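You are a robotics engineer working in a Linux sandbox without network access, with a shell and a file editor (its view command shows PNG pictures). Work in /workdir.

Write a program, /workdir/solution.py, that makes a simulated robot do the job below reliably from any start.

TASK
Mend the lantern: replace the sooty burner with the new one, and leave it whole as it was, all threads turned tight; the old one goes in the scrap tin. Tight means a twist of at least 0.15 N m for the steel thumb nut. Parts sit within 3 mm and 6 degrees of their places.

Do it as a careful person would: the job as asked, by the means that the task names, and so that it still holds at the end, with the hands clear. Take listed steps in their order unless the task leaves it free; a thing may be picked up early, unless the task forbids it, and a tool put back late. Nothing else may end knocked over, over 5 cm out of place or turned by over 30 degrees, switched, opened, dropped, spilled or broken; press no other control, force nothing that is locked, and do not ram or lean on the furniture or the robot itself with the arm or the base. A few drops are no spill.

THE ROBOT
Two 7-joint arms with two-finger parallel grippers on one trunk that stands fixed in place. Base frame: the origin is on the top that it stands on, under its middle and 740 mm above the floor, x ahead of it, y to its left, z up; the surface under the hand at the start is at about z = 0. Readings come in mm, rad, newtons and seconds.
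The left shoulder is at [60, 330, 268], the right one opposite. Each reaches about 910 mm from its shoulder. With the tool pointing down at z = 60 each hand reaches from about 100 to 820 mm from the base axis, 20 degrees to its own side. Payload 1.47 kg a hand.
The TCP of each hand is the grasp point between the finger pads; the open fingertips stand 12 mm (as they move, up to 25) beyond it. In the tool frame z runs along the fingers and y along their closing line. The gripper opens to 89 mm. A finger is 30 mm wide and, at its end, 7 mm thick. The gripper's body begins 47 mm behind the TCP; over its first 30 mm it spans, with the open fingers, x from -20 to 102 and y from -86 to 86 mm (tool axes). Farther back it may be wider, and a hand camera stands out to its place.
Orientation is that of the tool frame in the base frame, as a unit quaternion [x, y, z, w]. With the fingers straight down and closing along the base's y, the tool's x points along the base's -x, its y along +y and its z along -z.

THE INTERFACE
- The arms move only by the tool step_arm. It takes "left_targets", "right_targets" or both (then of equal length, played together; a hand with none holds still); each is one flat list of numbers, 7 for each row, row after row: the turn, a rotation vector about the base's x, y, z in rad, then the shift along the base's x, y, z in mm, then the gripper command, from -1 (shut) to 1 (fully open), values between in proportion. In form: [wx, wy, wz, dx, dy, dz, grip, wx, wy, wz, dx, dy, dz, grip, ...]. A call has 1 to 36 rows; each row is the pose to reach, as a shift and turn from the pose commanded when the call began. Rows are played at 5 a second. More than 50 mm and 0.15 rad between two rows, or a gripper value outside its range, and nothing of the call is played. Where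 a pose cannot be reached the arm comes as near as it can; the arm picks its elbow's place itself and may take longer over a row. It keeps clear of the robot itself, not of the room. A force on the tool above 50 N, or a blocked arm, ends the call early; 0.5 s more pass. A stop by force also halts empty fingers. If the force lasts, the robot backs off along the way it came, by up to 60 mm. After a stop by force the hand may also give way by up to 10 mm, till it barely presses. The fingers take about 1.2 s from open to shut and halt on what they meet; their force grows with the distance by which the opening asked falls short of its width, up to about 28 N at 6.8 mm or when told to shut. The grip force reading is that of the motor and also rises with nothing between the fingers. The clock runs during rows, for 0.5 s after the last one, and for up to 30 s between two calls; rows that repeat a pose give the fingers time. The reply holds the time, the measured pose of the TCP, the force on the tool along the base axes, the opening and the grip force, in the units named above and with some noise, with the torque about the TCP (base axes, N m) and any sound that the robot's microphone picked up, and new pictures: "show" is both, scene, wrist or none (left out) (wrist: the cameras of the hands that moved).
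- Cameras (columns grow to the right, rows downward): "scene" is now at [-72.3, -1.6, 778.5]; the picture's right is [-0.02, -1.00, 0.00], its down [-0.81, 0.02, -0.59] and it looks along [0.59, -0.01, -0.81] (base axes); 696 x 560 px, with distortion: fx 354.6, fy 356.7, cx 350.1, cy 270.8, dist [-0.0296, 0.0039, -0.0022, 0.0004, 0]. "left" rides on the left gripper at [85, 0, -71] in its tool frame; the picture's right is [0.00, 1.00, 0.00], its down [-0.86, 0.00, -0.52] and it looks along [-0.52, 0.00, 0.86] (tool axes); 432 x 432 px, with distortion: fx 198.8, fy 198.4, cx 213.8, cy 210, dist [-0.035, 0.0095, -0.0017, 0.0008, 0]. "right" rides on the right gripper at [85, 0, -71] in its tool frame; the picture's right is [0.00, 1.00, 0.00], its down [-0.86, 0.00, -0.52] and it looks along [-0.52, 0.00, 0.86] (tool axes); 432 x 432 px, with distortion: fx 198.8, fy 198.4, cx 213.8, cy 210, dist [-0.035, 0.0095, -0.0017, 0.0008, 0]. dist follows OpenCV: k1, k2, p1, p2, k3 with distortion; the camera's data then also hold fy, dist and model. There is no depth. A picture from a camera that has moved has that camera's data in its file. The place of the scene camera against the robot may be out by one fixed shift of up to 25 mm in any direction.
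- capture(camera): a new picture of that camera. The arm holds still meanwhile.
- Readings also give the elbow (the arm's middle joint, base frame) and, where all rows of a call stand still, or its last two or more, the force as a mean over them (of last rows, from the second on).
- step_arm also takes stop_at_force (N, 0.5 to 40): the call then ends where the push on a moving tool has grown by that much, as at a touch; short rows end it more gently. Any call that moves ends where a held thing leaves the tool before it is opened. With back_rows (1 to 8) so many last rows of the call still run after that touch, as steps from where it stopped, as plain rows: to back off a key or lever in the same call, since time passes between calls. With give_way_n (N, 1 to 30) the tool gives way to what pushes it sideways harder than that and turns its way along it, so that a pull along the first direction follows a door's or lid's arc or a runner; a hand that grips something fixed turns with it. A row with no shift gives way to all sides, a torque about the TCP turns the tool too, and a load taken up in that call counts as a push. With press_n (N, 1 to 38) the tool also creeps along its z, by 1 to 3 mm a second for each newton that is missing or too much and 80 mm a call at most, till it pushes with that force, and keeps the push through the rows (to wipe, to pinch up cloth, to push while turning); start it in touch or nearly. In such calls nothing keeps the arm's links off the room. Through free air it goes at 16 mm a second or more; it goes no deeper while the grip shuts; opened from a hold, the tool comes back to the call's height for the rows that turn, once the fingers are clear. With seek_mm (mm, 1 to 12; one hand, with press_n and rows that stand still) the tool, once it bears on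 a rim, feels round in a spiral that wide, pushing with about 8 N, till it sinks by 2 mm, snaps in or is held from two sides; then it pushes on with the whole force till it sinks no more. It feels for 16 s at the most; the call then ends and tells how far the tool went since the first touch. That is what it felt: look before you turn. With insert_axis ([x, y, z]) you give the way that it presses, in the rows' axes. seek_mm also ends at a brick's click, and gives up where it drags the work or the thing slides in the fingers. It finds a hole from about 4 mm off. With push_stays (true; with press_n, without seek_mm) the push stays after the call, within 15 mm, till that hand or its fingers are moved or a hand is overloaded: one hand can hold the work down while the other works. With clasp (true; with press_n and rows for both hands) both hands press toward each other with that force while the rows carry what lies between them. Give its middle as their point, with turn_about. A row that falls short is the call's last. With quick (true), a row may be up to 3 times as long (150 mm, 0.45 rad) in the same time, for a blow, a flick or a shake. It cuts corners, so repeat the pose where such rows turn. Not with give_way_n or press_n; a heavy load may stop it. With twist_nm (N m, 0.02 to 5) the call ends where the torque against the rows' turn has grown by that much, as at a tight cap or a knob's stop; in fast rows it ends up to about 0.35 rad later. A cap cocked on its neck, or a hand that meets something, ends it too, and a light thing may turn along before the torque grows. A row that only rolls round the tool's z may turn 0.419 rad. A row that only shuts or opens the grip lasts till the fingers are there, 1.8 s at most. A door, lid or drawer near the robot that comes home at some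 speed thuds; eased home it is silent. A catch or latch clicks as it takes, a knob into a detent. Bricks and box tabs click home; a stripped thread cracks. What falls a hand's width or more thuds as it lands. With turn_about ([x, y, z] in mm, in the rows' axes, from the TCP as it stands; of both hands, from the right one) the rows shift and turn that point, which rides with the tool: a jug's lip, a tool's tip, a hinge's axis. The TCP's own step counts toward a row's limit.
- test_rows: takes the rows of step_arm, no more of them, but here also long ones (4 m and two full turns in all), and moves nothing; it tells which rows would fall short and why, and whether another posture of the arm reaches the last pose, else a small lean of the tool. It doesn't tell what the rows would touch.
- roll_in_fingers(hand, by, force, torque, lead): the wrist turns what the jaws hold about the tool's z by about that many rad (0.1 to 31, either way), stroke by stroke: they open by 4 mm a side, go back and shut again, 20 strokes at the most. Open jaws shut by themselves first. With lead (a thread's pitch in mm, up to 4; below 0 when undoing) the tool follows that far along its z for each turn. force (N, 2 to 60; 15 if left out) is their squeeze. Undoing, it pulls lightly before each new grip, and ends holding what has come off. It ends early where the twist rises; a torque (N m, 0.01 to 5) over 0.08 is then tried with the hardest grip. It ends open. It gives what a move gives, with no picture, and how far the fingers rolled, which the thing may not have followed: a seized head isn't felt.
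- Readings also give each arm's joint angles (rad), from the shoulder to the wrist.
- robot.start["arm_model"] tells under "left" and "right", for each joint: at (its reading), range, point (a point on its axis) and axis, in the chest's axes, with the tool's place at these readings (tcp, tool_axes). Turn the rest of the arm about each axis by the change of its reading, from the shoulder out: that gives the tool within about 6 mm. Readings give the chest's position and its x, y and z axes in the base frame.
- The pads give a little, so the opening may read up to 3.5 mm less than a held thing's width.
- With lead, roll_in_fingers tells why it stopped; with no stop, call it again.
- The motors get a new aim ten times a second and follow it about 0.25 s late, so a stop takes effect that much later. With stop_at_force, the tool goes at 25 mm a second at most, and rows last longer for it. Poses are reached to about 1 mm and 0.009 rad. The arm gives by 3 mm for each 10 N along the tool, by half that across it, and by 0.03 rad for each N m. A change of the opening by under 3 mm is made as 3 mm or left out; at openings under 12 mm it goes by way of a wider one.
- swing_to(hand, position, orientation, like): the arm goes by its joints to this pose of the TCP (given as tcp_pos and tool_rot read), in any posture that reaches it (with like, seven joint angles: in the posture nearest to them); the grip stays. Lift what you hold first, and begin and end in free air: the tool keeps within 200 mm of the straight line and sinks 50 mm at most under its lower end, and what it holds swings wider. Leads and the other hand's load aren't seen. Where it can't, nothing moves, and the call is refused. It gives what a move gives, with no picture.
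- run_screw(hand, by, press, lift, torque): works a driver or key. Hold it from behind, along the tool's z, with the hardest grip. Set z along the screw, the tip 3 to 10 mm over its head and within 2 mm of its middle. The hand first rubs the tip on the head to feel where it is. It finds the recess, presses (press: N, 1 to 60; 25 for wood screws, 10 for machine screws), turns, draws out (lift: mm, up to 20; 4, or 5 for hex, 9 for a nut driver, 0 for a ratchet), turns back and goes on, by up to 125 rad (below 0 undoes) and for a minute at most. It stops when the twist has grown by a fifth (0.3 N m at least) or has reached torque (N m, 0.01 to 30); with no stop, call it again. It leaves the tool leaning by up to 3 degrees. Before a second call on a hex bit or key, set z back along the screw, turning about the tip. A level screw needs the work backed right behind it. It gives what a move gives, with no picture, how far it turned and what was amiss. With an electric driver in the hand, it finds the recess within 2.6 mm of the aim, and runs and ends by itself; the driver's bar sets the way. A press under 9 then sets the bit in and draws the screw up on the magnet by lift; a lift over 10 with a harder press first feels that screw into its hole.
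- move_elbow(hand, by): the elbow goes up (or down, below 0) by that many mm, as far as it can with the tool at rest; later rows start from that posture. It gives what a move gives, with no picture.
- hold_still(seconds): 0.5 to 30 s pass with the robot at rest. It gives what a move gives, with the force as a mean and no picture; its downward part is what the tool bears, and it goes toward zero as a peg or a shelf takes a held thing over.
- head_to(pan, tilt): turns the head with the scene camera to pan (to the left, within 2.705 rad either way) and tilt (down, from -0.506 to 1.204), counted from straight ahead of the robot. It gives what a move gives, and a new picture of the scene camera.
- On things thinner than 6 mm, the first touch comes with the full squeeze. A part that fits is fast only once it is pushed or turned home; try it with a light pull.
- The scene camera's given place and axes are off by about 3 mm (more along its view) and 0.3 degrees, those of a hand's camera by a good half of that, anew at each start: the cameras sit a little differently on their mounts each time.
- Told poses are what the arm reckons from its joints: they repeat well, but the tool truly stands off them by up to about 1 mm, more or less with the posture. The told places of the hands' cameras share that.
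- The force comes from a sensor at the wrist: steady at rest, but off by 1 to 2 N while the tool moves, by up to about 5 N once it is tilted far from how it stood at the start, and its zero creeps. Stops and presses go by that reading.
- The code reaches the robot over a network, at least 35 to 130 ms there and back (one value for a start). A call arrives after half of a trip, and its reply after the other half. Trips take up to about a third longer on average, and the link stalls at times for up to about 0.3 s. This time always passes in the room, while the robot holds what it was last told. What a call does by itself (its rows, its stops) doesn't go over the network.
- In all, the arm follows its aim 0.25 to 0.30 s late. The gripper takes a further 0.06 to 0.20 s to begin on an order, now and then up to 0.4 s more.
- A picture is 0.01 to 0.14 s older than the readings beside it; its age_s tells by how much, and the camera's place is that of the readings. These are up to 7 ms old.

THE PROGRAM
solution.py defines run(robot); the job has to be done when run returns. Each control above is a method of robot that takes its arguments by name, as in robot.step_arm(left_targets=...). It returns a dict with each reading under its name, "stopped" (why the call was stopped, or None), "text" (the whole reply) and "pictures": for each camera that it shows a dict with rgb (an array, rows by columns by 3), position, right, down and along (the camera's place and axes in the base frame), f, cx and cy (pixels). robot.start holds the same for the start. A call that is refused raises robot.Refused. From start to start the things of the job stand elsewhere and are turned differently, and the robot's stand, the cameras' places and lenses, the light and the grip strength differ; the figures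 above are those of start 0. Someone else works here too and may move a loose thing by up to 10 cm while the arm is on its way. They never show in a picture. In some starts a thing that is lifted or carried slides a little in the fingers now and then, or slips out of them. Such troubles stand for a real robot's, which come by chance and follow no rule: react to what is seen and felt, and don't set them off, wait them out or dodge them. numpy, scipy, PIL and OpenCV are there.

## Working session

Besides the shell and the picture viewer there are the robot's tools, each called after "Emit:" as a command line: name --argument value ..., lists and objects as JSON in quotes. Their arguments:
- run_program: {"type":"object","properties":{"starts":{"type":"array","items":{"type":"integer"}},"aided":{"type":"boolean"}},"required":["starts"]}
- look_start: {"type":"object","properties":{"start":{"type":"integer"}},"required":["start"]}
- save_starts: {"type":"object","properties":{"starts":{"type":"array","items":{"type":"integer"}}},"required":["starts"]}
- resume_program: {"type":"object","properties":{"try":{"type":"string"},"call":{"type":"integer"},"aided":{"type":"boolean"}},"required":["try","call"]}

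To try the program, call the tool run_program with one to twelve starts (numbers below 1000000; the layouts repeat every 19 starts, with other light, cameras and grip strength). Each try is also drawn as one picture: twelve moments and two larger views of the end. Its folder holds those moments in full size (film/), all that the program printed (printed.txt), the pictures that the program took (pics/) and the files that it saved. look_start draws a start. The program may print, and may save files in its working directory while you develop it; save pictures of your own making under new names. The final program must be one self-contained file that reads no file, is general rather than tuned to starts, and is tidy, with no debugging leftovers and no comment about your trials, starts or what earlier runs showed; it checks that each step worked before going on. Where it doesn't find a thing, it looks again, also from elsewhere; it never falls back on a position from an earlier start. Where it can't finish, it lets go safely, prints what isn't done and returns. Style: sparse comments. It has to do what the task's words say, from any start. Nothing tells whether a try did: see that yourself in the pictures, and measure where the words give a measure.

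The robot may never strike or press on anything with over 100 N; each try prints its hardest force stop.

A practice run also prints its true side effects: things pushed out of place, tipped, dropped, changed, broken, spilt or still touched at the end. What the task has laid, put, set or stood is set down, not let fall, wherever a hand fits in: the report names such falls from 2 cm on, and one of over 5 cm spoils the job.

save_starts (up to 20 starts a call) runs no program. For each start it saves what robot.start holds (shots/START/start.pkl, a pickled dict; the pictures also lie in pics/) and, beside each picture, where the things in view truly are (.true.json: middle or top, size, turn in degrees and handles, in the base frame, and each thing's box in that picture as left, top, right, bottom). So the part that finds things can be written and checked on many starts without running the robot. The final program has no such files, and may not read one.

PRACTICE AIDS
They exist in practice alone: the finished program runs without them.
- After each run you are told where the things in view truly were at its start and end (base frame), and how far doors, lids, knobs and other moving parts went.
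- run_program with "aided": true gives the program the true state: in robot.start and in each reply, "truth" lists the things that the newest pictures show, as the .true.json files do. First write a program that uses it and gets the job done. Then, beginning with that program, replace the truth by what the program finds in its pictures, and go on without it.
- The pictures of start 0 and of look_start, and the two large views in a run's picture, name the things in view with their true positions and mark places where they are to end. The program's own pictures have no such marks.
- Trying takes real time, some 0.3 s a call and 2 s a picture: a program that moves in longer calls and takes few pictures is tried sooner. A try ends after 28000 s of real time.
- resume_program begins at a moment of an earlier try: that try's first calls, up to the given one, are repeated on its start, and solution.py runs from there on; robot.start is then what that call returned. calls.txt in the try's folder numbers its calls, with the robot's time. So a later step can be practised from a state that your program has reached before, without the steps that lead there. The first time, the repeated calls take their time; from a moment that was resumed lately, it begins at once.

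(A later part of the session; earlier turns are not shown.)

```bash
cd /workdir && cat src/10_shapes.py src/15_arms.py src/20_sight.py
```

```text
"""Mend the lantern: take it apart, swap the burner, build it up again and tighten the nuts.

Lengths are in mm and angles in rad. A pose is a 4x4 matrix in the base frame.
"""
from copy import copy
from dataclasses import dataclass
from functools import partial
from itertools import islice, product

import cv2
import numpy as np
from scipy.ndimage import gaussian_filter1d, maximum_filter
from scipy.sparse.csgraph import dijkstra
from scipy.spatial import ConvexHull
from scipy.spatial.distance import cdist
from scipy.spatial.transform import Rotation

DEG = np.pi / 180
UP = np.array([0.0, 0.0, 1.0])
HANDS = ("left", "right")


class Trouble(Exception):
    """A step did not work."""


# ---------------------------------------------------------------- poses

def norm(v):
    return np.linalg.norm(v, axis=-1)


def wrap(angle):
    return (angle + np.pi) % (2 * np.pi) - np.pi


def pose(shift=(0, 0, 0), turn=(0, 0, 0)):
    T = np.eye(4)
    T[:3, :3] = cv2.Rodrigues(np.array(turn, float))[0]
    T[:3, 3] = shift
    return T


def standing(x, y, z=0.0, yaw=0.0):
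    return pose((x, y, z), (0, 0, yaw))


def downward(x, y, z, yaw=0.0, lean=0.0):
    """Tool pose with the fingers down and the camera toward yaw; lean tips the fingers that way."""
    return standing(x, y, z, yaw) @ pose(turn=(np.pi, 0, 0)) @ pose(turn=(0, lean, 0))


def raised(T, dz):
    return pose((0, 0, dz)) @ T


def spun(T, angle):
    """T turned about the upright through its own origin."""
    return pose(T[:3, 3], (0, 0, angle)) @ pose(-T[:3, 3]) @ T


def backed(tool, distance):
    return tool @ pose((0, 0, -distance))


def yaw_of(T):
    return np.arctan2(T[1, 0], T[0, 0])


def tilt_of(T):
    return np.arccos(np.clip(T[2, 2], -1, 1))


def turn_between(A, B):
    return Rotation.from_matrix(B[:3, :3] @ A[:3, :3].T).as_rotvec()


def between(A, B, share):
    T = pose(turn=share * turn_between(A, B)) @ A
    T[:3, 3] = A[:3, 3] + share * (B[:3, 3] - A[:3, 3])
    return T


def gap(A, B):
    return norm(A[:3, 3] - B[:3, 3])


def apply(T, points):
    return np.asarray(points, float) @ T[:3, :3].T + T[:3, 3]


def circle(n):
    angles = np.arange(n) * 2 * np.pi / n
    return np.stack([np.cos(angles), np.sin(angles)], -1)


inverse = np.linalg.inv


# ---------------------------------------------------------------- shapes of the parts

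class Solid:
    """A convex piece. `look` says how its outline shows; one that `hides` covers what is behind."""

    def __init__(self, look, points, hides=True, weight=1.0):
        self.look, self.points, self.weight = look, np.asarray(points, float), weight
        self.planes = np.unique(ConvexHull(self.points).equations.round(5), axis=0) if hides else None

    def moved(self, T):
        return Solid(self.look, apply(T, self.points), self.planes is not None, self.weight)


def turned(look, *profile, **options):
    sides = 48 if max(r for r, _ in profile) > 15 else 20
    points = [(*(r * c), z) for r, z in profile for c in circle(sides)]
    return Solid(look, points, **{"hides": len(profile) > 1, **options})


def block(look, xs, ys, zs, **options):
    return Solid(look, list(product(xs, ys, zs)), **options)


def placed(solids, T):
    return [solid.moved(T) for solid in solids]


POST = 52.0
ON_EDGE = (np.pi / 2, 0, 0)
BASE = [
    turned("blue", (65.7, 0), (65.7, 3)),
    turned("blue", (64.5, 3), (64.5, 22), (60, 29.6), (17, 35)),
    turned("brass", (8.4, 28), (8.4, 42)).moved(pose((0, -45, 0))),
    *[piece.moved(pose((x, 0, 0))) for x in (POST, -POST) for piece in (
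        turned("blue", (5.1, 26), (5.1, 151)),
        turned("edge", (2.8, 151), (2.8, 167)))],
]
COLLAR = [turned("brass", (17.2, 33), (17.2, 45.5)), turned("hole", (13, 45.5))]
HOOD = [
    turned("blue", (29.5, 0), (30.2, 12), (19, 18)),
    turned("blue", (19, 12), (19, 36.5)),
    turned("blue", (26, 36.5), (26, 37.3), (8, 45)),
    block("blue", (-61.8, 61.8), (-8, 8), (7, 12), weight=1.5),
    turned(None, (10, -2), (12, 0), (10, 2)).moved(pose((0, 0, 56), ON_EDGE)),
]
HOLES = [turned("edge", (3.8, 12), weight=2.0).moved(pose((x, 0, 0))) for x in (POST, -POST)]
NUT = [
    turned("edge", (11.7, 4), (11.8, 14.9), weight=0.4),
    turned("edge", (11.7, 15)),
    turned("hole", (3.1, 15), weight=4.0),
]
BURNER = [
    turned("brass", (11, 0), (11, 9)),
    turned("brass", (28.3, 9), (29.3, 20.4), hides=False),
    turned(None, (28, 9), (28, 13)),
    turned("edge", (13.9, 14), (13.9, 31), (8, 39), weight=0.3),
    block("pale", (-5.8, 5.8), (-1.3, 1.3), (39, 42)),
    turned("brass", (5.9, 38.3), (5.9, 41.3), weight=2.5).moved(pose((0, 0, 11.8), ON_EDGE)),
]
SOOTY = [Solid("hole" if solid.look == "brass" else None, solid.points, solid.planes is not None, solid.weight)
         for solid in BURNER]
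GLOBE = [
    turned("glass", (25, 0), (31, 12), (35, 25), (38, 38), (36.5, 52), (32, 66), hides=False, weight=0.4),
    turned("line", (23.5, 100.3), weight=2.0),
]
TIN_RIM = [(sx * 49 + 11 * x, sy * 39 + 11 * y) for sx in (-1, 1) for sy in (-1, 1) for x, y in circle(12)]
TIN = [Solid("edge", [(x, y, 28) for x, y in TIN_RIM], hides=False)]
OPEN_FINGERS = [piece for side in (-1, 1) for piece in (
    block("dark", (-14.1, 14), (side * 44.4, side * 47.4), (-25, 9.9)),
    block("dark", (-14, 14.6), (side * 46.4, side * 52.4), (-28, 10.45)),
    block("dark", (-9, 9), (side * 49.4, side * 57.5), (-35, -1.3)),
    block(None, (-20, 20), (side * 41.4, side * 95), (-80, -20)))]


def fingers(opening):
    """The gripper as its own camera sees it, in the tool frame."""
    tip = np.interp(opening, (0, 24, 50, 70, 89), (25, 25, 22.7, 18.5, 12)) + 1.5
    inner = opening / 2 - 1.2
    solids = [block(None, (-30, 31), (-60, 60), (-90, -45))]
    for side in (-1, 1):
        solids += [block(None, (-17, 17), (side * inner, side * (inner + 10)), (tip - 46, tip)),
                   block(None, (-12, 12), (side * inner, side * (inner + 17)), (tip - 46, tip - 8)),
                   block(None, (-19, 19), (side * (inner + 3), side * (inner + 50)), (tip - 90, tip - 34))]
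    return solids


# ---------------------------------------------------------------- model of the arms

# The left arm is the mirror image of the right one.
MIRROR = {"right": np.eye(4), "left": np.diag([1.0, -1, 1, 1])}
FOOT = {"right": np.array([60.0, -330]), "left": np.array([60.0, 330])}
OTHER = {"left": "right", "right": "left"}
CHAIN = [pose(shift, (twist * DEG, 0, 0)) for shift, twist in (
    ((0, 0, 268), 0), ((0, 0, 0), -90), ((0, -293, 0), 90), ((52.5, 0, 0), 90),
    ((77.5, -342.5, 0), 90), ((0, 0, 0), 90), ((76, 97, 0), -90))]
SENSE = np.array([1, 1, 1, -1, 1, 1, 1])
LOWEST = np.array([-2.95, -1.9, -2.95, 0.65, -2.95, -1.55, -2.95])
HIGHEST = np.array([2.95, 1.95, 2.95, 2.95, 2.95, 3.0, 2.95])


def balls(*capsules):
    """Rows of x, y, z, radius that fill the given (end, end, radius) capsules."""
    return np.array([(*point, r) for a, b, r in capsules
                     for point in np.linspace(a, b, 1 + int(np.ceil(norm(np.subtract(a, b)) / r)))])


def apart(own, others):
    """The room between each of the own balls and the nearest of the others."""
    distances = cdist(own.reshape(-1, 4)[:, :3], others[:, :3]) - others[:, 3]
    return distances.min(1, initial=1e3).reshape(own.shape[:-1]) - own[..., 3]


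NO_BALLS = np.zeros((0, 4))
LINK_BALLS = [
    balls(((0, 0, 40), (0, 0, 225), 48), ((0, 0, 0), (0, 0, 0), 65), ((-60, 0, 25), (-80, 0, 25), 25)),
    balls(((0, 0, 0), (0, 0, 0), 54)),
    balls(((0, 0, 65), (0, -110, 72), 51), ((0, -125, 35), (0, -130, 0), 48), ((0, -175, 0), (0, -220, 0), 47)),
    balls(((20, 0, -40), (52, 0, 0), 52)),
    balls(((0, 0, 45), (60, -60, 50), 47), ((70, -85, 20), (77, -200, 0), 43)),
    balls(((0, 15, -105), (0, 30, -70), 40), ((0, 35, -35), (0, 40, 0), 37)),
    balls(((0, 0, 0), (76, 0, 0), 43), ((76, 40, 0), (76, 80, 0), 42)),
    balls(((0, -20, -80), (0, -10, -145), 36), ((0, 20, -80), (0, 10, -145), 36), ((55, 0, -120), (95, 0, -82), 20),
          ((-42, -12, -102), (-42, 12, -102), 24), ((0, 60, -40), (0, 36, 6), 18), ((0, -60, -40), (0, -36, 6), 18)),
]
BALL_LINK = np.concatenate([[k] * len(rows) for k, rows in enumerate(LINK_BALLS)])
TRUNK = balls(((0, 0, 15), (0, 0, 15), 60), ((-85, 0, 90), (48, 0, 90), 34), ((0, 0, 110), (-160, 0, 800), 27),
              ((-140, 0, 850), (-140, 0, 850), 125))


def links(joints):
    """Frames of the right arm's foot and links for rows of joint angles; the last is the tool's."""
    angles = np.atleast_2d(joints) * SENSE + (0, 0, 0, np.pi, 0, 0, 0)
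    spins = np.tile(np.eye(4), (*angles.shape, 1, 1))
    spins[..., 0, 0] = spins[..., 1, 1] = np.cos(angles)
    spins[..., 1, 0], spins[..., 0, 1] = np.sin(angles), -np.sin(angles)
    spins[:, 6, 2, 3] = 150
    frames = [np.tile(standing(*FOOT["right"]), (len(angles), 1, 1))]
    for k, step in enumerate(CHAIN):
        frames.append(frames[-1] @ step @ spins[:, k])
    return np.stack(frames, 1)


def tool_at(side, joints):
    return MIRROR[side] @ links(joints)[0, -1] @ MIRROR[side]


def body(side, joints, load=NO_BALLS):
    """Balls that fill the arm and its load (balls in the tool frame), for rows of joint angles."""
    rows = np.vstack([*LINK_BALLS, load @ MIRROR[side]])
    frames = links(joints)[:, np.append(BALL_LINK, np.full(len(load), 7))]
    centres = (frames[..., :3, :3] @ rows[:, :3, None])[..., 0] + frames[..., :3, 3]
    return np.concatenate([centres, np.tile(rows[:, 3:], (len(frames), 1, 1))], -1) @ MIRROR[side]


def postures(side, tools, swivel=0.0):
    """Elbow-up joint angles for each tool pose, with the third joint at swivel, and which are valid."""
    goals = MIRROR[side] @ np.reshape(tools, (-1, 4, 4)) @ MIRROR[side]
    flange = goals[:, :3, 3] - 247 * goals[:, :3, 2] - (*FOOT["right"], 268)
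    heading = np.arctan2(flange[:, 1], flange[:, 0])
    outward = np.c_[np.cos(heading), np.sin(heading), 0 * heading]
    pitch = np.arctan2((goals[:, :3, 2] * outward).sum(1), -goals[:, 2, 2])
    out, up = norm(flange[:, :2]) - 76 * np.cos(pitch), flange[:, 2] - 76 * np.sin(pitch)
    upper, lower = np.hypot(293, 52.5), np.hypot(342.5, 77.5)
    span = np.clip(np.hypot(out, up), 60, upper + lower - 1)
    q = np.zeros((len(goals), 7))
    q[:, 0] = heading
    q[:, 1] = (np.arctan2(out, up) - np.arccos((upper ** 2 + span ** 2 - lower ** 2) / (2 * upper * span))
               - np.arctan2(52.5, 293))
    q[:, 3] = (np.arccos((span ** 2 - upper ** 2 - lower ** 2) / (2 * upper * lower))
               + np.arctan2(52.5, 293) + np.arctan2(77.5, 342.5))
    q[:, 5] = np.pi - q[:, 3] - q[:, 1] - pitch
    unrolled = links(q)[:, -1]
    q[:, 6] = np.arctan2(*[(goals[:, :3, 0] * unrolled[:, :3, k]).sum(1) for k in (1, 0)])
    q[:, 2] = swivel
    q[:, 0] -= swivel
    free = [0, 1, 3, 4, 5, 6]
    for _ in range(12):
        frames = links(q)
        tool, axes = frames[:, -1], frames[:, 1:, :3, 2][:, free]
        miss = np.c_[(goals[:, :3, 3] - tool[:, :3, 3]) / 300,
                     0.5 * np.cross(tool[:, :3, :3], goals[:, :3, :3], axis=1).sum(2)]
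        if abs(miss).max() < 1e-4:
            break
        rates = np.concatenate([np.cross(axes, tool[:, None, :3, 3] - frames[:, 1:, :3, 3][:, free]) / 300, axes], -1)
        step = np.linalg.solve(rates @ rates.transpose(0, 2, 1) + 1e-4 * np.eye(6), rates @ miss[..., None])[..., 0]
        q[:, free] += SENSE[free] * step / np.maximum(1, 2 * abs(step).max(1, keepdims=True))
    q[:, [0, 4, 6]] = wrap(q[:, [0, 4, 6]])
    return q, (norm(miss) < 1e-3) & (q > LOWEST).all(1) & (q < HIGHEST).all(1)


# ---------------------------------------------------------------- fitting shapes to pictures

class Mount:
    """How a camera truly sits against its told place: a shift and a turn in its own axes."""

    def __init__(self, shift, turn):
        self.error = np.zeros(6)
        self.certainty = np.diag([shift ** -2.0] * 3 + [turn ** -2.0] * 3)


class View:
    """A picture with its camera. `screens` are (solids, pose) pairs that may hide other things."""

    def __init__(self, picture, mount, screens=()):
        self.rgb = np.asarray(picture["rgb"], np.float32)
        self.tones = np.log(self.rgb + 40) @ TONES
        self.told = np.eye(4)
        self.told[:3] = np.array([picture[key] for key in ("right", "down", "along", "position")]).T
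        self.focal = np.array([picture["f"], picture.get("fy", picture["f"])])
        self.centre = np.array([picture["cx"], picture["cy"]])
        self.dist = picture.get("dist", (0, 0, 0, 0, 0))
        self.mount, self.screens = mount, list(screens)
        self.open = np.ones(self.rgb.shape[:2], np.float32)

    @property
    def camera(self):
        return self.told @ pose(self.mount.error[:3], self.mount.error[3:])

    def pixels(self, local):
        depth = np.maximum(local[..., 2], 1e-3)
        x, y = np.clip(local[..., 0] / depth, -3, 3), np.clip(local[..., 1] / depth, -3, 3)
        k1, k2, p1, p2, k3 = self.dist
        r2 = np.minimum(x * x + y * y, 3)
        k = 1 + r2 * (k1 + r2 * (k2 + r2 * k3))
        bent = np.stack([x * k + 2 * p1 * x * y + p2 * (r2 + 2 * x * x),
                         y * k + p1 * (r2 + 2 * y * y) + 2 * p2 * x * y], -1)
        return bent * self.focal + self.centre

    def project(self, points):
        return self.pixels(apply(inverse(self.camera), points))

    def paint(self, mask, points):
        local = apply(inverse(self.camera), points)
        local = local[local[:, 2] > 0.25 * norm(local)]
        if len(local) > 2:
            cv2.fillConvexPoly(mask, cv2.convexHull(self.pixels(local).round().astype(np.int32)), 0)

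    def blank(self, robot_balls):
        """Leave out the parts of the picture that show the robot."""
        for ball in robot_balls:
            self.paint(self.open, ball[:3] + (1.2 * ball[3] + 4) * SPHERE)

    def behind(self, screens):
        view = copy(self)
        view.screens = self.screens + screens
        return view

    @property
    def clear(self):
        mask = self.open.copy()
        for solids, T in self.screens:
            for solid in solids:
                self.paint(mask, apply(T, solid.points))
        return mask


SPHERE = np.array([(*(np.cos(rise) * c), np.sin(rise)) for rise in np.arange(-75, 76, 25) * DEG for c in circle(14)])
# From red, green and blue to brightness, warmth and greenness.
TONES = np.array([[1 / 3, 1, -1], [1 / 3, 0, 2], [1 / 3, -1, -1]], np.float32)


def sample(image, pixels):
    flat = pixels.reshape(-1, 2).astype(np.float32)
    grid = np.resize(flat, (len(flat) // 1024 + 1, 1024, 2))
    values = cv2.remap(image, grid, None, cv2.INTER_LINEAR)
    return values.reshape(-1, *image.shape[2:])[:len(flat)].reshape(*pixels.shape[:-1], *image.shape[2:])


def hidden(solids, eye, points):
    """Which points lie behind one of the solids, seen from eye."""
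    covered = np.zeros(len(points), bool)
    for solid in solids:
        if solid.planes is None:
            continue
        rate = (points - eye) @ solid.planes[:, :3].T + 1e-9
        cross = -(solid.planes[:, :3] @ eye + solid.planes[:, 3] + 0.25) / rate
        enter = np.where(rate < 0, cross, 0).max(1)
        leave = np.where(rate > 0, cross, 1).min(1)
        covered |= np.maximum(enter, 0) < np.minimum(leave, 1)
    return covered


class Outline:
    """Points on the visible outlines of a shape, in its own frame, with their normals in the picture."""

    def __init__(self, shape, T, view, spacing=2.5):
        to_camera = inverse(view.camera) @ T
        rows, looks = [np.zeros((0, 6))], []
        for solid in shape:
            local = apply(to_camera, solid.points)
            if solid.look is None or local[:, 2].min() < 5:
                continue
            order = cv2.convexHull((1e3 * local[:, :2] / local[:, 2:]).astype(np.float32), returnPoints=False)[:, 0]
            order = np.append(order, order[0])
            corners = solid.points[order]
            run = np.append(0, np.cumsum(norm(np.diff(view.pixels(local[order]), axis=0)) + 1e-6))
            stops = np.arange(spacing / 2, run[-1], spacing)
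            side = np.searchsorted(run, stops) - 1
            along = corners[side + 1] - corners[side]
            points = corners[side] + along * ((stops - run[side]) / np.diff(run)[side])[:, None]
            way = view.pixels(apply(to_camera, points + 0.01 * along)) - view.pixels(apply(to_camera, points))
            way /= norm(way)[:, None] + 1e-12
            rows.append(np.c_[points, way[:, 1], -way[:, 0], np.full(len(points), solid.weight)])
            looks += [solid.look] * len(points)
        rows = np.vstack(rows)
        eye, world = view.camera[:3, 3], apply(T, rows[:, :3])
        own_eye, looks = apply(inverse(T), eye), np.array(looks, str)
        beyond = np.where(looks == "dark", 3.0, 1.0)[:, None]
        keep = ~hidden(shape, own_eye, own_eye + beyond * (rows[:, :3] - own_eye))
        self.whole = rows[keep, 5].sum()
        for solids, S in view.screens:
            keep &= ~hidden(solids, apply(inverse(S), eye), apply(inverse(S), world))
        pixels = view.project(world)
        for reach in (-3, 3):
            keep &= sample(view.open, pixels + reach * rows[:, 3:5]) > 0.99
        self.view, self.looks = view, looks[keep]
        self.points, self.normals, self.weights = rows[keep, :3], rows[keep, 3:5], rows[keep, 5]

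    def strength(self, step, bend):
        """How well changes of tone across the outline (step: outward slope) suit each point's look."""
        light, warm, green = np.moveaxis(step, -1, 0)
        anything = np.sqrt(light ** 2 + warm ** 2 + green ** 2)
        kinds = {"blue": np.maximum(warm, 0) + 0.25 * abs(light),
                 "pale": 1.5 * np.maximum(warm, 0),
                 "glass": 4 * np.maximum(warm, 0),
                 "brass": 0.6 * np.maximum(-warm - green, 0) + 0.5 * abs(light),
                 "hole": np.maximum(light, 0),
                 "dark": np.maximum(light, 0),
                 "line": 4 * np.maximum(-bend[..., 0], 0)}
        for look, value in kinds.items():
            anything = np.where(self.looks == look, value, anything)
        return anything

    def match(self, poses, blur):
        """Mean edge strength under the outline for each of many poses."""
        tones = cv2.GaussianBlur(self.view.tones, (0, 0), blur)
        to_camera = inverse(self.view.camera) @ poses
        pixels = self.view.pixels(self.points @ to_camera[:, :3, :3].transpose(0, 2, 1) + to_camera[:, None, :3, 3])
        reach = self.normals * (0.6 + blur)
        inner, middle, outer = (sample(tones, pixels + k * reach) for k in (-1, 0, 1))
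        strength = self.strength(outer - inner, outer + inner - 2 * middle)
        return strength / (strength + 0.15) @ self.weights

    def offsets(self, T, reach):
        """How far the nearest clear edge lies from each point, in pixels, and how clear it is."""
        steps = np.arange(-reach - 2, reach + 2.1, 0.5)
        pixels = self.view.project(apply(T, self.points)) + steps[:, None, None] * self.normals
        along = self.normals[:, ::-1] * (1, -1)
        colours = sum(sample(self.view.rgb, pixels + k * along) for k in (-1, 0, 1)) / 3 + 40
        tones = (colours / colours.mean(0) - 1) @ TONES
        strength = self.strength(2 * gaussian_filter1d(tones, 1.4, 0, 1, mode="nearest"),
                                 4 * gaussian_filter1d(tones, 1.9, 0, 2, mode="nearest"))
        peaks = strength[1:-1] * ((strength[1:-1] >= strength[2:]) & (strength[1:-1] > strength[:-2]))
        best = np.argmax(np.sqrt(peaks) * np.exp(-0.7 * (steps[1:-1, None] / reach) ** 2), 0)
        index = np.arange(len(best))
        before, top, after = (strength[best + k, index] for k in (0, 1, 2))
        fine = np.clip(0.25 * (after - before) / (2 * top - before - after + 1e-9), -0.25, 0.25)
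        top = peaks[best, index]
        return steps[best + 1] + fine, top ** 2 / (top ** 2 + 0.04 ** 2)


ON_TABLE = (50, 50, 0, 0, 0, 1.0)
ROUND_ON_TABLE = (50, 50, 0, 0, 0, 0)


def search(shape, T, views, span, step, yaws=(0.0,)):
    """The best of the poses on a level grid about T."""
    shifts = np.arange(-span, span + step / 2, step)
    best, best_score = T, -1.0
    for yaw in yaws:
        middle = spun(T, yaw)
        poses = np.repeat(middle[None], len(shifts) ** 2, 0)
        poses[:, :2, 3] += list(product(shifts, shifts))
        score, weight = np.zeros(len(poses)), 5.0
        for view in views:
            blur = max(0.5, 0.45 * step * view.focal[0] / gap(view.camera, T))
            outline = Outline(shape, middle, view, 2.5 + blur)
            if len(outline.points):
                score += outline.match(poses, blur)
                weight += outline.weights.sum()
        if score.max() / weight > best_score:
            best, best_score = poses[score.argmax()], score.max() / weight
    return best, best_score


def refine(shape, T, views, freedom=ON_TABLE, reaches=(4, 3, 2, 1.5, 1.5), calibrate=False):
    """Draw the outline onto the pictures' edges. Returns the pose and the share of it that is met.

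    freedom: how far the pose may be off, as shifts along and turns about its own axes.
    calibrate: the views are of one camera, whose mount is fitted too.
    """
    mount = views[0].mount
    prior = np.zeros((13, 13))
    prior[:6, :6] = np.diag((np.array(freedom, float) + 1e-6) ** -2)
    prior[6:12, 6:12] = mount.certainty if calibrate else 1e12 * np.eye(6)
    prior[12, 12] = 0.3 ** -2
    total, quality = np.zeros(13), 0.0
    for reach in reaches:
        normal, pull, met, seen, whole = prior.copy(), -prior @ total, 0.0, 0.0, 0.0
        for view in views:
            outline = Outline(shape, T, view)
            whole += outline.whole
            if len(outline.points) < 4:
                continue
            offset, clear = outline.offsets(T, reach)
            offset -= total[12]
            to_camera = inverse(view.camera) @ T
            local = apply(to_camera, outline.points)
            slope = ((view.pixels(local[:, None] + 0.01 * np.eye(3)) - view.pixels(local)[:, None])
                     * outline.normals[:, None]).sum(-1) / 0.01
            own = slope @ to_camera[:3, :3]
            rows = np.c_[own, np.cross(outline.points, own), -slope, -np.cross(local, slope), np.ones(len(own))]
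            weight = outline.weights * clear / (1 + (offset / (0.4 * reach)) ** 2) / 1.5 ** 2
            normal += rows.T @ (rows * weight[:, None])
            pull += rows.T @ (weight * offset)
            met += outline.weights @ (clear * (abs(offset) < 1.2))
            seen += outline.weights.sum()
        change = np.linalg.solve(normal, pull)
        total += change
        T = T @ pose(change[:3], change[3:6])
        if calibrate:
            mount.error = mount.error + change[6:12]
        quality = met / max(seen, 0.35 * whole, 1e-6)
    if calibrate:
        mount.certainty = inverse(inverse(normal)[6:12, 6:12])
    return T, quality
```

```bash
cd /workdir && cat src/30_room.py src/40_things.py src/50_hands.py src/55_eyes.py
```

```text
# ---------------------------------------------------------------- the table seen from above

CELL = 5.0
GRID = np.stack(np.meshgrid(np.arange(-600, 1150, CELL), np.arange(-1100, 1100, CELL), indexing="ij"), -1)


def on_grid(layer, points):
    cells = np.clip((np.asarray(points)[..., :2] - GRID[0, 0]) / CELL, 0, np.array(GRID.shape[:2]) - 1)
    return sample(layer, cells[..., ::-1])


class Plan:
    """Views laid onto a level plane, with their tones counted from those of the wood near a point."""

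    def __init__(self, views, height=0.0, near=(150, 0)):
        points = np.dstack([GRID, np.full(GRID.shape[:2], height)])
        tones, seen = [], []
        for view in views:
            local = apply(inverse(view.camera), points)
            pixels = view.pixels(local)
            tones.append(sample(np.log(cv2.GaussianBlur(view.rgb, (0, 0), 0.8) + 8) @ TONES, pixels))
            seen.append((sample(view.clear, pixels) > 0.99) & (local[..., 2] > 0.5 * norm(local))
                        & (norm(local) < 2.2 * view.camera[2, 3]))
        self.tones, self.seen = np.array(tones), np.array(seen)
        for mount in {view.mount for view in views}:
            own = [view.mount is mount for view in views]
            wood = self.tones[own][self.seen[own] & (norm(GRID - near) < 300)]
            self.tones[own] -= np.median(wood, 0) if len(wood) else 0
            self.seen[own] &= len(wood) > 800

    def share(self, colour):
        """For each cell, the share of the views seeing it in which it has that colour."""
        light, warm, green = np.moveaxis(self.tones, -1, 0)
        has = {"wood": (warm > -0.16) & (light > -1.1),
               "blue": (warm < -0.7) & (light < 0.25),
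               "brass": green > 0.2,
               "grey": (warm < -0.22) & (warm > -0.8) & (light > -1.0),
               "glass": (warm < -0.11) & (warm > -0.5) & (light > -0.5),
               "soot": (light < -0.7) & (warm < 0) & (warm > -0.7)}[colour]
        return self.mean(has)

    def mean(self, layers):
        return ((layers * self.seen).sum(0) / np.maximum(self.seen.sum(0), 1)).astype(np.float32)

    def patches(self, colour, radius, where):
        """The likeliest middles of a patch of that colour and size with wood around it."""
        offsets = np.arange(-radius - 35, radius + 36, CELL)
        distance = np.hypot(*np.meshgrid(offsets, offsets))
        known = self.seen.any(0).astype(np.float32)

        def around(layer, kernel):
            kernel = (kernel / kernel.sum()).astype(np.float32)
            return cv2.filter2D(layer, -1, kernel) / np.maximum(cv2.filter2D(known, -1, kernel), 0.6)

        inside = self.share(colour)
        score = around(inside, distance < radius) * where
        score *= around(self.share("wood") * (1 - inside), abs(distance - radius - 22) < 12) ** 2
        peaks = (score == maximum_filter(score, int(2 * radius / CELL))) & (score > 0.04)
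        order = np.argsort(-score[peaks])[:4]
        return list(zip(GRID[peaks][order], score[peaks][order]))


class Room:
    """The table's edges, which of them may be walls, and what stands on it besides the job's things."""

    CLUTTER_HEIGHT = 280

    def __init__(self, views, robot_balls):
        plan = Plan(views)
        self.edges = self.find_edges(plan)
        # An edge that a shoulder's sweep, the head or an arm overhangs cannot be a wall.
        overhangs = np.vstack([*[(*foot, 0, 125) for foot in FOOT.values()], (-160, 0, 0, 45),
                               robot_balls - (0, 0, 0, 35)])
        self.walls = self.edges[(self.inside(overhangs, self.edges) > overhangs[:, 3:]).all(0)]
        self.margin = self.inside(GRID, self.edges).min(-1).astype(np.float32)
        warm = plan.mean(plan.tones[..., 1])
        clutter = (warm < -0.22) & (plan.share("wood") < 0.3) & (self.margin > 25)
        labels = cv2.connectedComponents(cv2.medianBlur(clutter.astype(np.uint8), 5))[1]
        cores = cv2.blur((clutter & (warm < -0.33)).astype(np.float32), (11, 11)) > 0.85
        bulky = np.isin(labels, labels[cores]) & (labels > 0)
        self.free = CELL * cv2.distanceTransform((~bulky).astype(np.uint8), cv2.DIST_L2, 5).clip(0, 200)

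    @staticmethod
    def inside(points, edges):
        return edges[:, 2] - points[..., :2] @ edges[:, :2].T

    @staticmethod
    def find_edges(plan):
        """Four rows of outward normal and distance: the nearest long lines at which the wood ends."""
        known = cv2.erode(plan.seen.any(0).astype(np.uint8), np.ones((7, 7))) > 0
        light, warm = (cv2.GaussianBlur(plan.mean(plan.tones[..., k]), (0, 0), 1.2) for k in (0, 1))
        known &= cv2.dilate(warm, np.ones((5, 5))) > -0.12
        points = GRID[known]
        light_slope, warm_slope = (np.stack(np.gradient(layer), -1)[known] for layer in (light, warm))

        def votes(angle, among=slice(None)):
            normal = np.array([np.cos(angle), np.sin(angle)])
            drop = np.clip((0.25 * abs(light_slope @ normal) - warm_slope @ normal - 0.012) / 0.02, 0, 1)
            bins = np.clip((points @ normal / CELL + 0.5).astype(int), 0, 299)[among]
            share = np.bincount(bins, drop[among], 300) / (maximum_filter(np.bincount(bins, minlength=300), 5) + 20)
            share[:int((max(foot @ normal for foot in [*FOOT.values(), np.zeros(2)]) + 30) / CELL)] = 0
            return gaussian_filter1d(share, 0.8)

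        angle = max(np.arange(0, 90, 1.0) * DEG, key=lambda a: sum(votes(a + k * np.pi / 2).max() for k in range(4)))
        angles = angle + np.arange(4) * np.pi / 2
        edges = np.c_[np.cos(angles), np.sin(angles), [CELL * votes(a).argmax() for a in angles]]
        for k in (0, 1, 2, 3) * 2:
            share = votes(angles[k], (Room.inside(points, edges[[k - 1, k - 3]]) > 0).all(1))
            peaks = np.flatnonzero((share == maximum_filter(share, 9)) & (share > max(0.7 * share.max(), 0.42)))
            edges[k, 2] = CELL * peaks[0] if len(peaks) else 1100
        return edges


# ---------------------------------------------------------------- the things of the job

@dataclass(eq=False)
class Thing:
    name: str
    shape: list
    bulk: np.ndarray            # balls that enclose it
    colour: str
    radius: float
    grips: tuple = ()           # tool poses in its own frame
    width: float = 0.0          # between the pads
    opening: float = 0.0        # of the fingers on their way to it
    seat: np.ndarray = None     # its pose on the lantern's base
    depth: float = 0.0          # how far it sinks into its seat
    play: float = 0.0           # how far off it may be and still go in
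    yaws: tuple = (0, 90)       # angles in degrees from the line of the posts at which the hand fits there
    round: bool = False
    seated: bool = False
    lost: bool = False          # it has to be looked for near its place
    place: np.ndarray = None

    def balls_at(self, T):
        return np.c_[apply(T, self.bulk[:, :3]), self.bulk[:, 3]]

    def wrapped(self, margin):
        """A screen that covers the thing with a margin."""
        points = self.bulk[:, None, :3] + (self.bulk[:, None, 3:] + margin) * SPHERE[::3]
        return [Solid(None, points.reshape(-1, 3), hides=False)], self.place


def from_above(height, degrees):
    return tuple(downward(0, 0, height, angle * DEG) for angle in degrees)


def lantern_base():
    bulk = balls(*[((*(38 * c), 16), (*(38 * c), 16), 30) for c in circle(8)],
                 *[((x, 0, 45), (x, 0, 160), 12) for x in (POST, -POST)])
    by_the_cap = [backed(downward(0, 0, 180, yaw * DEG, lean * DEG), 14)
                  for yaw in range(15, 360, 30) for lean in (0, 13, -13, 24, -24)]
    return Thing("lantern", BASE, bulk, "blue", 66, by_the_cap, 51.5, 61)


def nut(name, x):
    return Thing(name, NUT, balls(((0, 0, 8), (0, 0, 8), 14)), "grey", 12, from_above(30, range(0, 360, 45)),
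                 22.5, 32, standing(x, 0, 156), depth=5.2, play=0.8, round=True, seated=True)


def hood():
    bulk = balls(((0, 0, 18), (0, 0, 26), 33), ((0, 0, 56), (0, 0, 56), 13), ((-54, 0, 10), (54, 0, 10), 12))
    return Thing("hood", HOOD + HOLES, bulk, "blue", 32, from_above(72, (0, 180)),
                 4, 20, standing(0, 0, 144), depth=16.7, play=1.1, yaws=(0, 10), seated=True)


def globe():
    bulk = balls(((0, 0, 28), (0, 0, 45), 39), ((0, 0, 82), (0, 0, 82), 31))
    return Thing("globe", GLOBE, bulk, "glass", 38, from_above(106, range(0, 360, 30)),
                 50.2, 64, standing(0, 0, 50), depth=6.7, play=1.8, yaws=(0, 40), round=True, seated=True)


def burner(name, shape, colour, seated):
    bulk = balls(((0, 0, 16), (0, 0, 16), 31), ((0, -36, 12), (0, -36, 12), 9))
    grips = from_above(49, (0, 35, 70, 110, 145, 180, 215, 250, 290, 325))
    return Thing(name, shape, bulk, colour, 29, grips, 27.7, 38, standing(0, 0, 36),
                 depth=9.7, play=1.1, yaws=(26, 44), seated=seated)


def scrap_tin():
    return Thing("scrap tin", TIN, balls(*[((-38, y, 10), (38, y, 10), 31) for y in (-28, 28)]), "grey", 52)


class Table:
    """Where each thing is thought to be."""

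    def __init__(self):
        self.lantern, self.hood, self.globe, self.tin = lantern_base(), hood(), globe(), scrap_tin()
        self.nuts = [nut("first thumb nut", POST), nut("second thumb nut", -POST)]
        self.old, self.new = burner("sooty burner", SOOTY, "soot", True), burner("new burner", BURNER, "brass", False)
        self.parts = [*self.nuts, self.hood, self.globe, self.old, self.new]
        self.room = None

    @property
    def things(self):
        return [thing for thing in (self.lantern, self.tin, *self.parts) if thing.place is not None]

    @property
    def seated(self):
        return [part for part in self.parts if part.seated]

    @property
    def assembly(self):
        return [self.lantern, *self.seated]

    def set_lantern(self, place):
        before, self.lantern.place = self.lantern.place, place
        for part in self.seated:
            part.place = place @ (part.seat if before is None else inverse(before) @ part.place)


# ---------------------------------------------------------------- driving an arm

CAMERA = pose((85.1, 0, -70.3), (-0.426, -0.426, 1.529))
WIDE, SHUT = 89.0, 0.0


class Arm:
    """`aim` is the pose last commanded; `load` is the thing held, and `grip` the tool's pose in its frame."""

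    def __init__(self, robot, side):
        self.robot, self.side, self.reply = robot, side, robot.start
        self.mount, self.calibrated = Mount(1.5, 0.003), False
        self.bias, self.level = np.zeros(3), 0.0
        self.load = self.grip = None
        self.opening = WIDE
        view = View(robot.start["pictures"][side], self.mount)
        self.bias = (view.told @ inverse(CAMERA) - self.tool)[:3, 3]
        self.aim = self.tool

    def reading(self, name):
        return np.array(self.reply[f"{self.side}_{name}"], float)

    @property
    def joints(self):
        return self.reading("joint angles")

    @property
    def width(self):
        return float(self.reading("gripper_width"))

    @property
    def tool(self):
        return pose(self.reading("tcp_pos") + self.bias - self.level * UP,
                    Rotation.from_quat(self.reading("tool_rot")).as_rotvec())

    @property
    def load_balls(self):
        return self.load.balls_at(inverse(self.grip)) if self.load else NO_BALLS

    @property
    def balls(self):
        return body(self.side, self.joints, self.load_balls)[0]

    def call(self, control, aim, **arguments):
        try:
            self.reply = control(**arguments)
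        except self.robot.Refused as refusal:
            raise Trouble(str(refusal)) from refusal
        stopped = self.reply["stopped"] or ""
        self.aim = self.tool if stopped else aim
        if self.load:
            self.load.place = self.tool @ inverse(self.grip)
            if self.width < 0.4 * self.load.width or "left the tool" in stopped:
                thing, self.load = self.load, None
                thing.lost = True
                raise Trouble(f"the {thing.name} slipped out of the fingers")
        return stopped

    def play(self, steps, **stop):
        """Go through (pose, opening) rows. Returns False where the asked stop ended them."""
        for first in range(0, len(steps), 36):
            rows = [float(value) for T, opening in steps[first:first + 36]
                    for value in (*turn_between(self.aim, T), *(T - self.aim)[:3, 3], 2 * opening / WIDE - 1)]
            goal, self.opening = steps[first:first + 36][-1]
            stopped = self.call(self.robot.step_arm, goal, **{f"{self.side}_targets": rows}, **stop)
            if stopped and not stop:
                raise Trouble(stopped)
            if stopped:
                return False
            if gap(self.tool, goal) > 8:
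                raise Trouble(f"the {self.side} arm fell short")
        return True

    def line(self, goal, step=20.0, turn=0.12):
        count = int(np.ceil(max(gap(self.aim, goal) / step, norm(turn_between(self.aim, goal)) / turn, 1)))
        return [between(self.aim, goal, (k + 1) / count) for k in range(count)]

    def glide(self, goal, step=20.0, turn=0.12, rest=0, **stop):
        return self.play([(T, self.opening) for T in self.line(goal, step, turn) + [goal] * rest], **stop)

    def ease(self, goal, step=5.0):
        """Move slowly where nothing ought to be touched."""
        if not self.glide(goal, step, stop_at_force=4):
            raise Trouble(f"the {self.side} hand met something")

    def set_opening(self, opening):
        if opening != self.opening:
            self.play([(self.aim, opening)])

    def swing(self, joints):
        goal = tool_at(self.side, joints)
        stopped = self.call(self.robot.swing_to, goal, hand=self.side, like=joints.tolist(),
                            position=(goal[:3, 3] + self.level * UP).tolist(),
                            orientation=Rotation.from_matrix(goal[:3, :3]).as_quat().tolist())
        if stopped:
            raise Trouble(stopped)

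    def feel(self):
        """The upward force and the twist about the upright on the tool at rest."""
        self.call(self.robot.hold_still, self.aim, seconds=0.6)
        return np.array([self.reading("contact_force")[2], self.reading("torque")[2]])


# ---------------------------------------------------------------- looking

class Eyes:
    PANS = (2.2, 1.1, 0.0, -1.1, -2.2)
    GOOD_FIT = {"glass": 0.35}

    def __init__(self, robot, arms, table):
        self.robot, self.arms, self.table = robot, arms, table
        self.head, self.head_shift = Mount(5, 0.005), np.zeros(3)

    def head_views(self, pans=PANS):
        views = [View(self.robot.head_to(pan=pan, tilt=0.95)["pictures"]["scene"], self.head) for pan in pans]
        for view in views:
            view.told[:3, 3] += self.head_shift
            view.blank(np.vstack([TRUNK[:-3], *[arm.balls for arm in self.arms.values()]]))
        return views

    def hand_view(self, arm, reply=None):
        view = View((reply or self.robot.capture(camera=arm.side))["pictures"][arm.side], arm.mount)
        view.told = raised(view.told, -arm.level)
        view.screens = [(fingers(arm.width), view.told @ inverse(CAMERA))]
        view.blank(np.vstack([TRUNK, arm.balls[:sum(BALL_LINK < 6)], self.arms[OTHER[arm.side]].balls]))
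        return view

    def start_view(self, arm):
        """The first picture of a hand's camera, whose mount is fitted to the fingers in it."""
        bare = View(self.robot.start["pictures"][arm.side], arm.mount)
        if refine(OPEN_FINGERS, bare.told @ inverse(CAMERA), [bare], [0] * 6, (7, 5, 3, 2, 1.5, 1.5), True)[1] < 0.6:
            arm.mount = Mount(1.5, 0.003)
        return self.hand_view(arm, self.robot.start)

    def calibrate_hand(self, arm, views):
        """From views of the lantern from several sides: the camera's turn and the table's level for that arm."""
        lantern = self.table.lantern
        place, _ = refine(self.shape_of(lantern), lantern.place, self.among(lantern, views),
                          (50, 50, 1.5, 0, 0, 1), calibrate=True)
        arm.level += place[2, 3]
        arm.aim, arm.calibrated = raised(arm.aim, -place[2, 3]), True
        self.table.set_lantern(raised(place, -place[2, 3]))

    def calibrate_head(self, views):
        """Shift the head's views so that they show the lantern where a hand's camera found it."""
        lantern, rows, misses = self.table.lantern, [0.4 * np.eye(3)], [np.zeros(3)]
        shape = self.shape_of(lantern)
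        for view in views:
            outline = Outline(shape, lantern.place, view)
            if outline.weights.sum() > 0.7 * outline.whole + 5:
                ray = (lantern.place - view.camera)[:3, 3]
                rows.append(np.c_[np.eye(2), -ray[:2] / ray[2]])
                misses.append((lantern.place - search(shape, lantern.place, [view], 44, 2)[0])[:2, 3])
        shift = np.linalg.lstsq(np.vstack(rows), np.concatenate(misses), rcond=None)[0]
        self.head_shift += shift
        for view in views:
            view.told[:3, 3] += shift

    def shape_of(self, thing):
        if thing is not self.table.lantern:
            return thing.shape
        parts = [part for part in self.table.seated if part is not self.table.globe]
        bare = not (self.table.old.seated or self.table.new.seated)
        return BASE + COLLAR * bare + [solid for part in parts
                                       for solid in placed(part.shape, inverse(thing.place) @ part.place)]

    def others(self, thing):
        own = self.table.assembly if thing is self.table.lantern else [thing]
        return [other for other in self.table.things if other not in own and not other.lost]

    def among(self, thing, views):
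        screens = [(other.shape, other.place) for other in self.others(thing)]
        return [view.behind(screens) for view in views]

    def is_good(self, thing, quality):
        return quality > self.GOOD_FIT.get(thing.colour, 0.5)

    def settle(self, thing, place):
        thing.lost = False
        if thing is self.table.lantern:
            self.table.set_lantern(place)
        thing.place = place

    def confirm(self, thing, views):
        """Fit the thing close to where it is thought to be; if it isn't there, it counts as lost."""
        shape, views = self.shape_of(thing), self.among(thing, views)
        if thing.seated:
            place, quality = refine(shape, thing.place, views, (1, 1, 0, 0, 0, 0 if thing.round else 0.02))
        else:
            place = search(shape, thing.place, views, 6, 1.5, (0,) if thing.round else (0, -0.07, 0.07))[0]
            place, quality = refine(shape, place, views, ROUND_ON_TABLE if thing.round else ON_TABLE)
        if self.is_good(thing, quality):
            self.settle(thing, place)
        elif not thing.seated:
            thing.lost = True
            self.find(thing, views, thing.place[:2, 3])
            raise Trouble(f"the {thing.name} is not where it was")

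    def patches(self, thing, views, near, span):
        """Likely points for the thing, by its colour, outside what other things cover."""
        screens = [other.wrapped(5) for other in self.others(thing)]
        plan = Plan([view.behind(screens) for view in views], np.clip(thing.bulk[:, 2].mean(), 8, 20), near)
        where = norm(GRID - near) < span
        if self.table.room:
            where &= (self.table.room.margin > 0) & (self.table.room.free > 0)
        return [point for point, _ in plan.patches(thing.colour, thing.radius, where)]

    def find(self, thing, views, near):
        """Look for the thing standing anywhere around a point."""
        shape, fits = self.shape_of(thing), []
        points, views = self.patches(thing, views, near, 260), self.among(thing, views)
        for point in points:
            place = search(shape, standing(*point, 0, yaw_of(thing.place)), views, 30, 2)[0]
            if not thing.round:
                place = search(shape, place, views, 9, 3, np.arange(0, 360, 6) * DEG)[0]
                place = search(shape, place, views, 3, 1.5, np.arange(-6, 7, 2) * DEG)[0]
            fits.append(refine(shape, place, views, ROUND_ON_TABLE if thing.round else ON_TABLE))
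        place, quality = max(fits, key=lambda fit: fit[1], default=(None, 0))
        if self.is_good(thing, quality):
            self.settle(thing, self.facing(place, views) if thing is self.table.lantern else place)
        return not thing.lost

    def facing(self, place, views):
        """Of the lantern's two poses half a turn apart, the one with the brass filler cap where it is seen."""
        shape, tally = self.shape_of(self.table.lantern), 0.0
        tops = np.array([(x, side * y, 42.5) for side in (-1, 1) for x in (-3, 3) for y in (42, 48)])
        for view in views:
            pixels = view.project(apply(place, tops))
            shown = sample(view.clear, pixels) * ~hidden(shape, apply(inverse(place), view.camera[:3, 3]), tops)
            tally -= (shown * sample(view.tones, pixels)[:, 1]) @ np.sign(tops[:, 1])
        return place if tally > 0 else spun(place, np.pi)

    def check_grip(self, arm, view):
        """See how the load sits in the fingers, in which it may have slid."""
        thing, pinch = arm.load, arm.tool @ pose((0, 0, 19))
        held = inverse(pinch) @ thing.place
        shape, spin = placed(thing.shape, held), 0 if thing.round else 0.08
        found, quality = refine(shape, pinch, [view], (1.5, 0.5, 0, 0, 0, spin), (5, 4, 3, 2, 1.5))
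        if gap(found, pinch) > 1.3 or not self.is_good(thing, quality):
            found, quality = refine(shape, pinch, [view], (0.5, 0.5, 4, 0, 0.05, spin), (8, 6, 4, 3, 2, 1.5))
        if self.is_good(thing, quality):
            thing.place = found @ held
            arm.grip = inverse(thing.place) @ arm.tool
```

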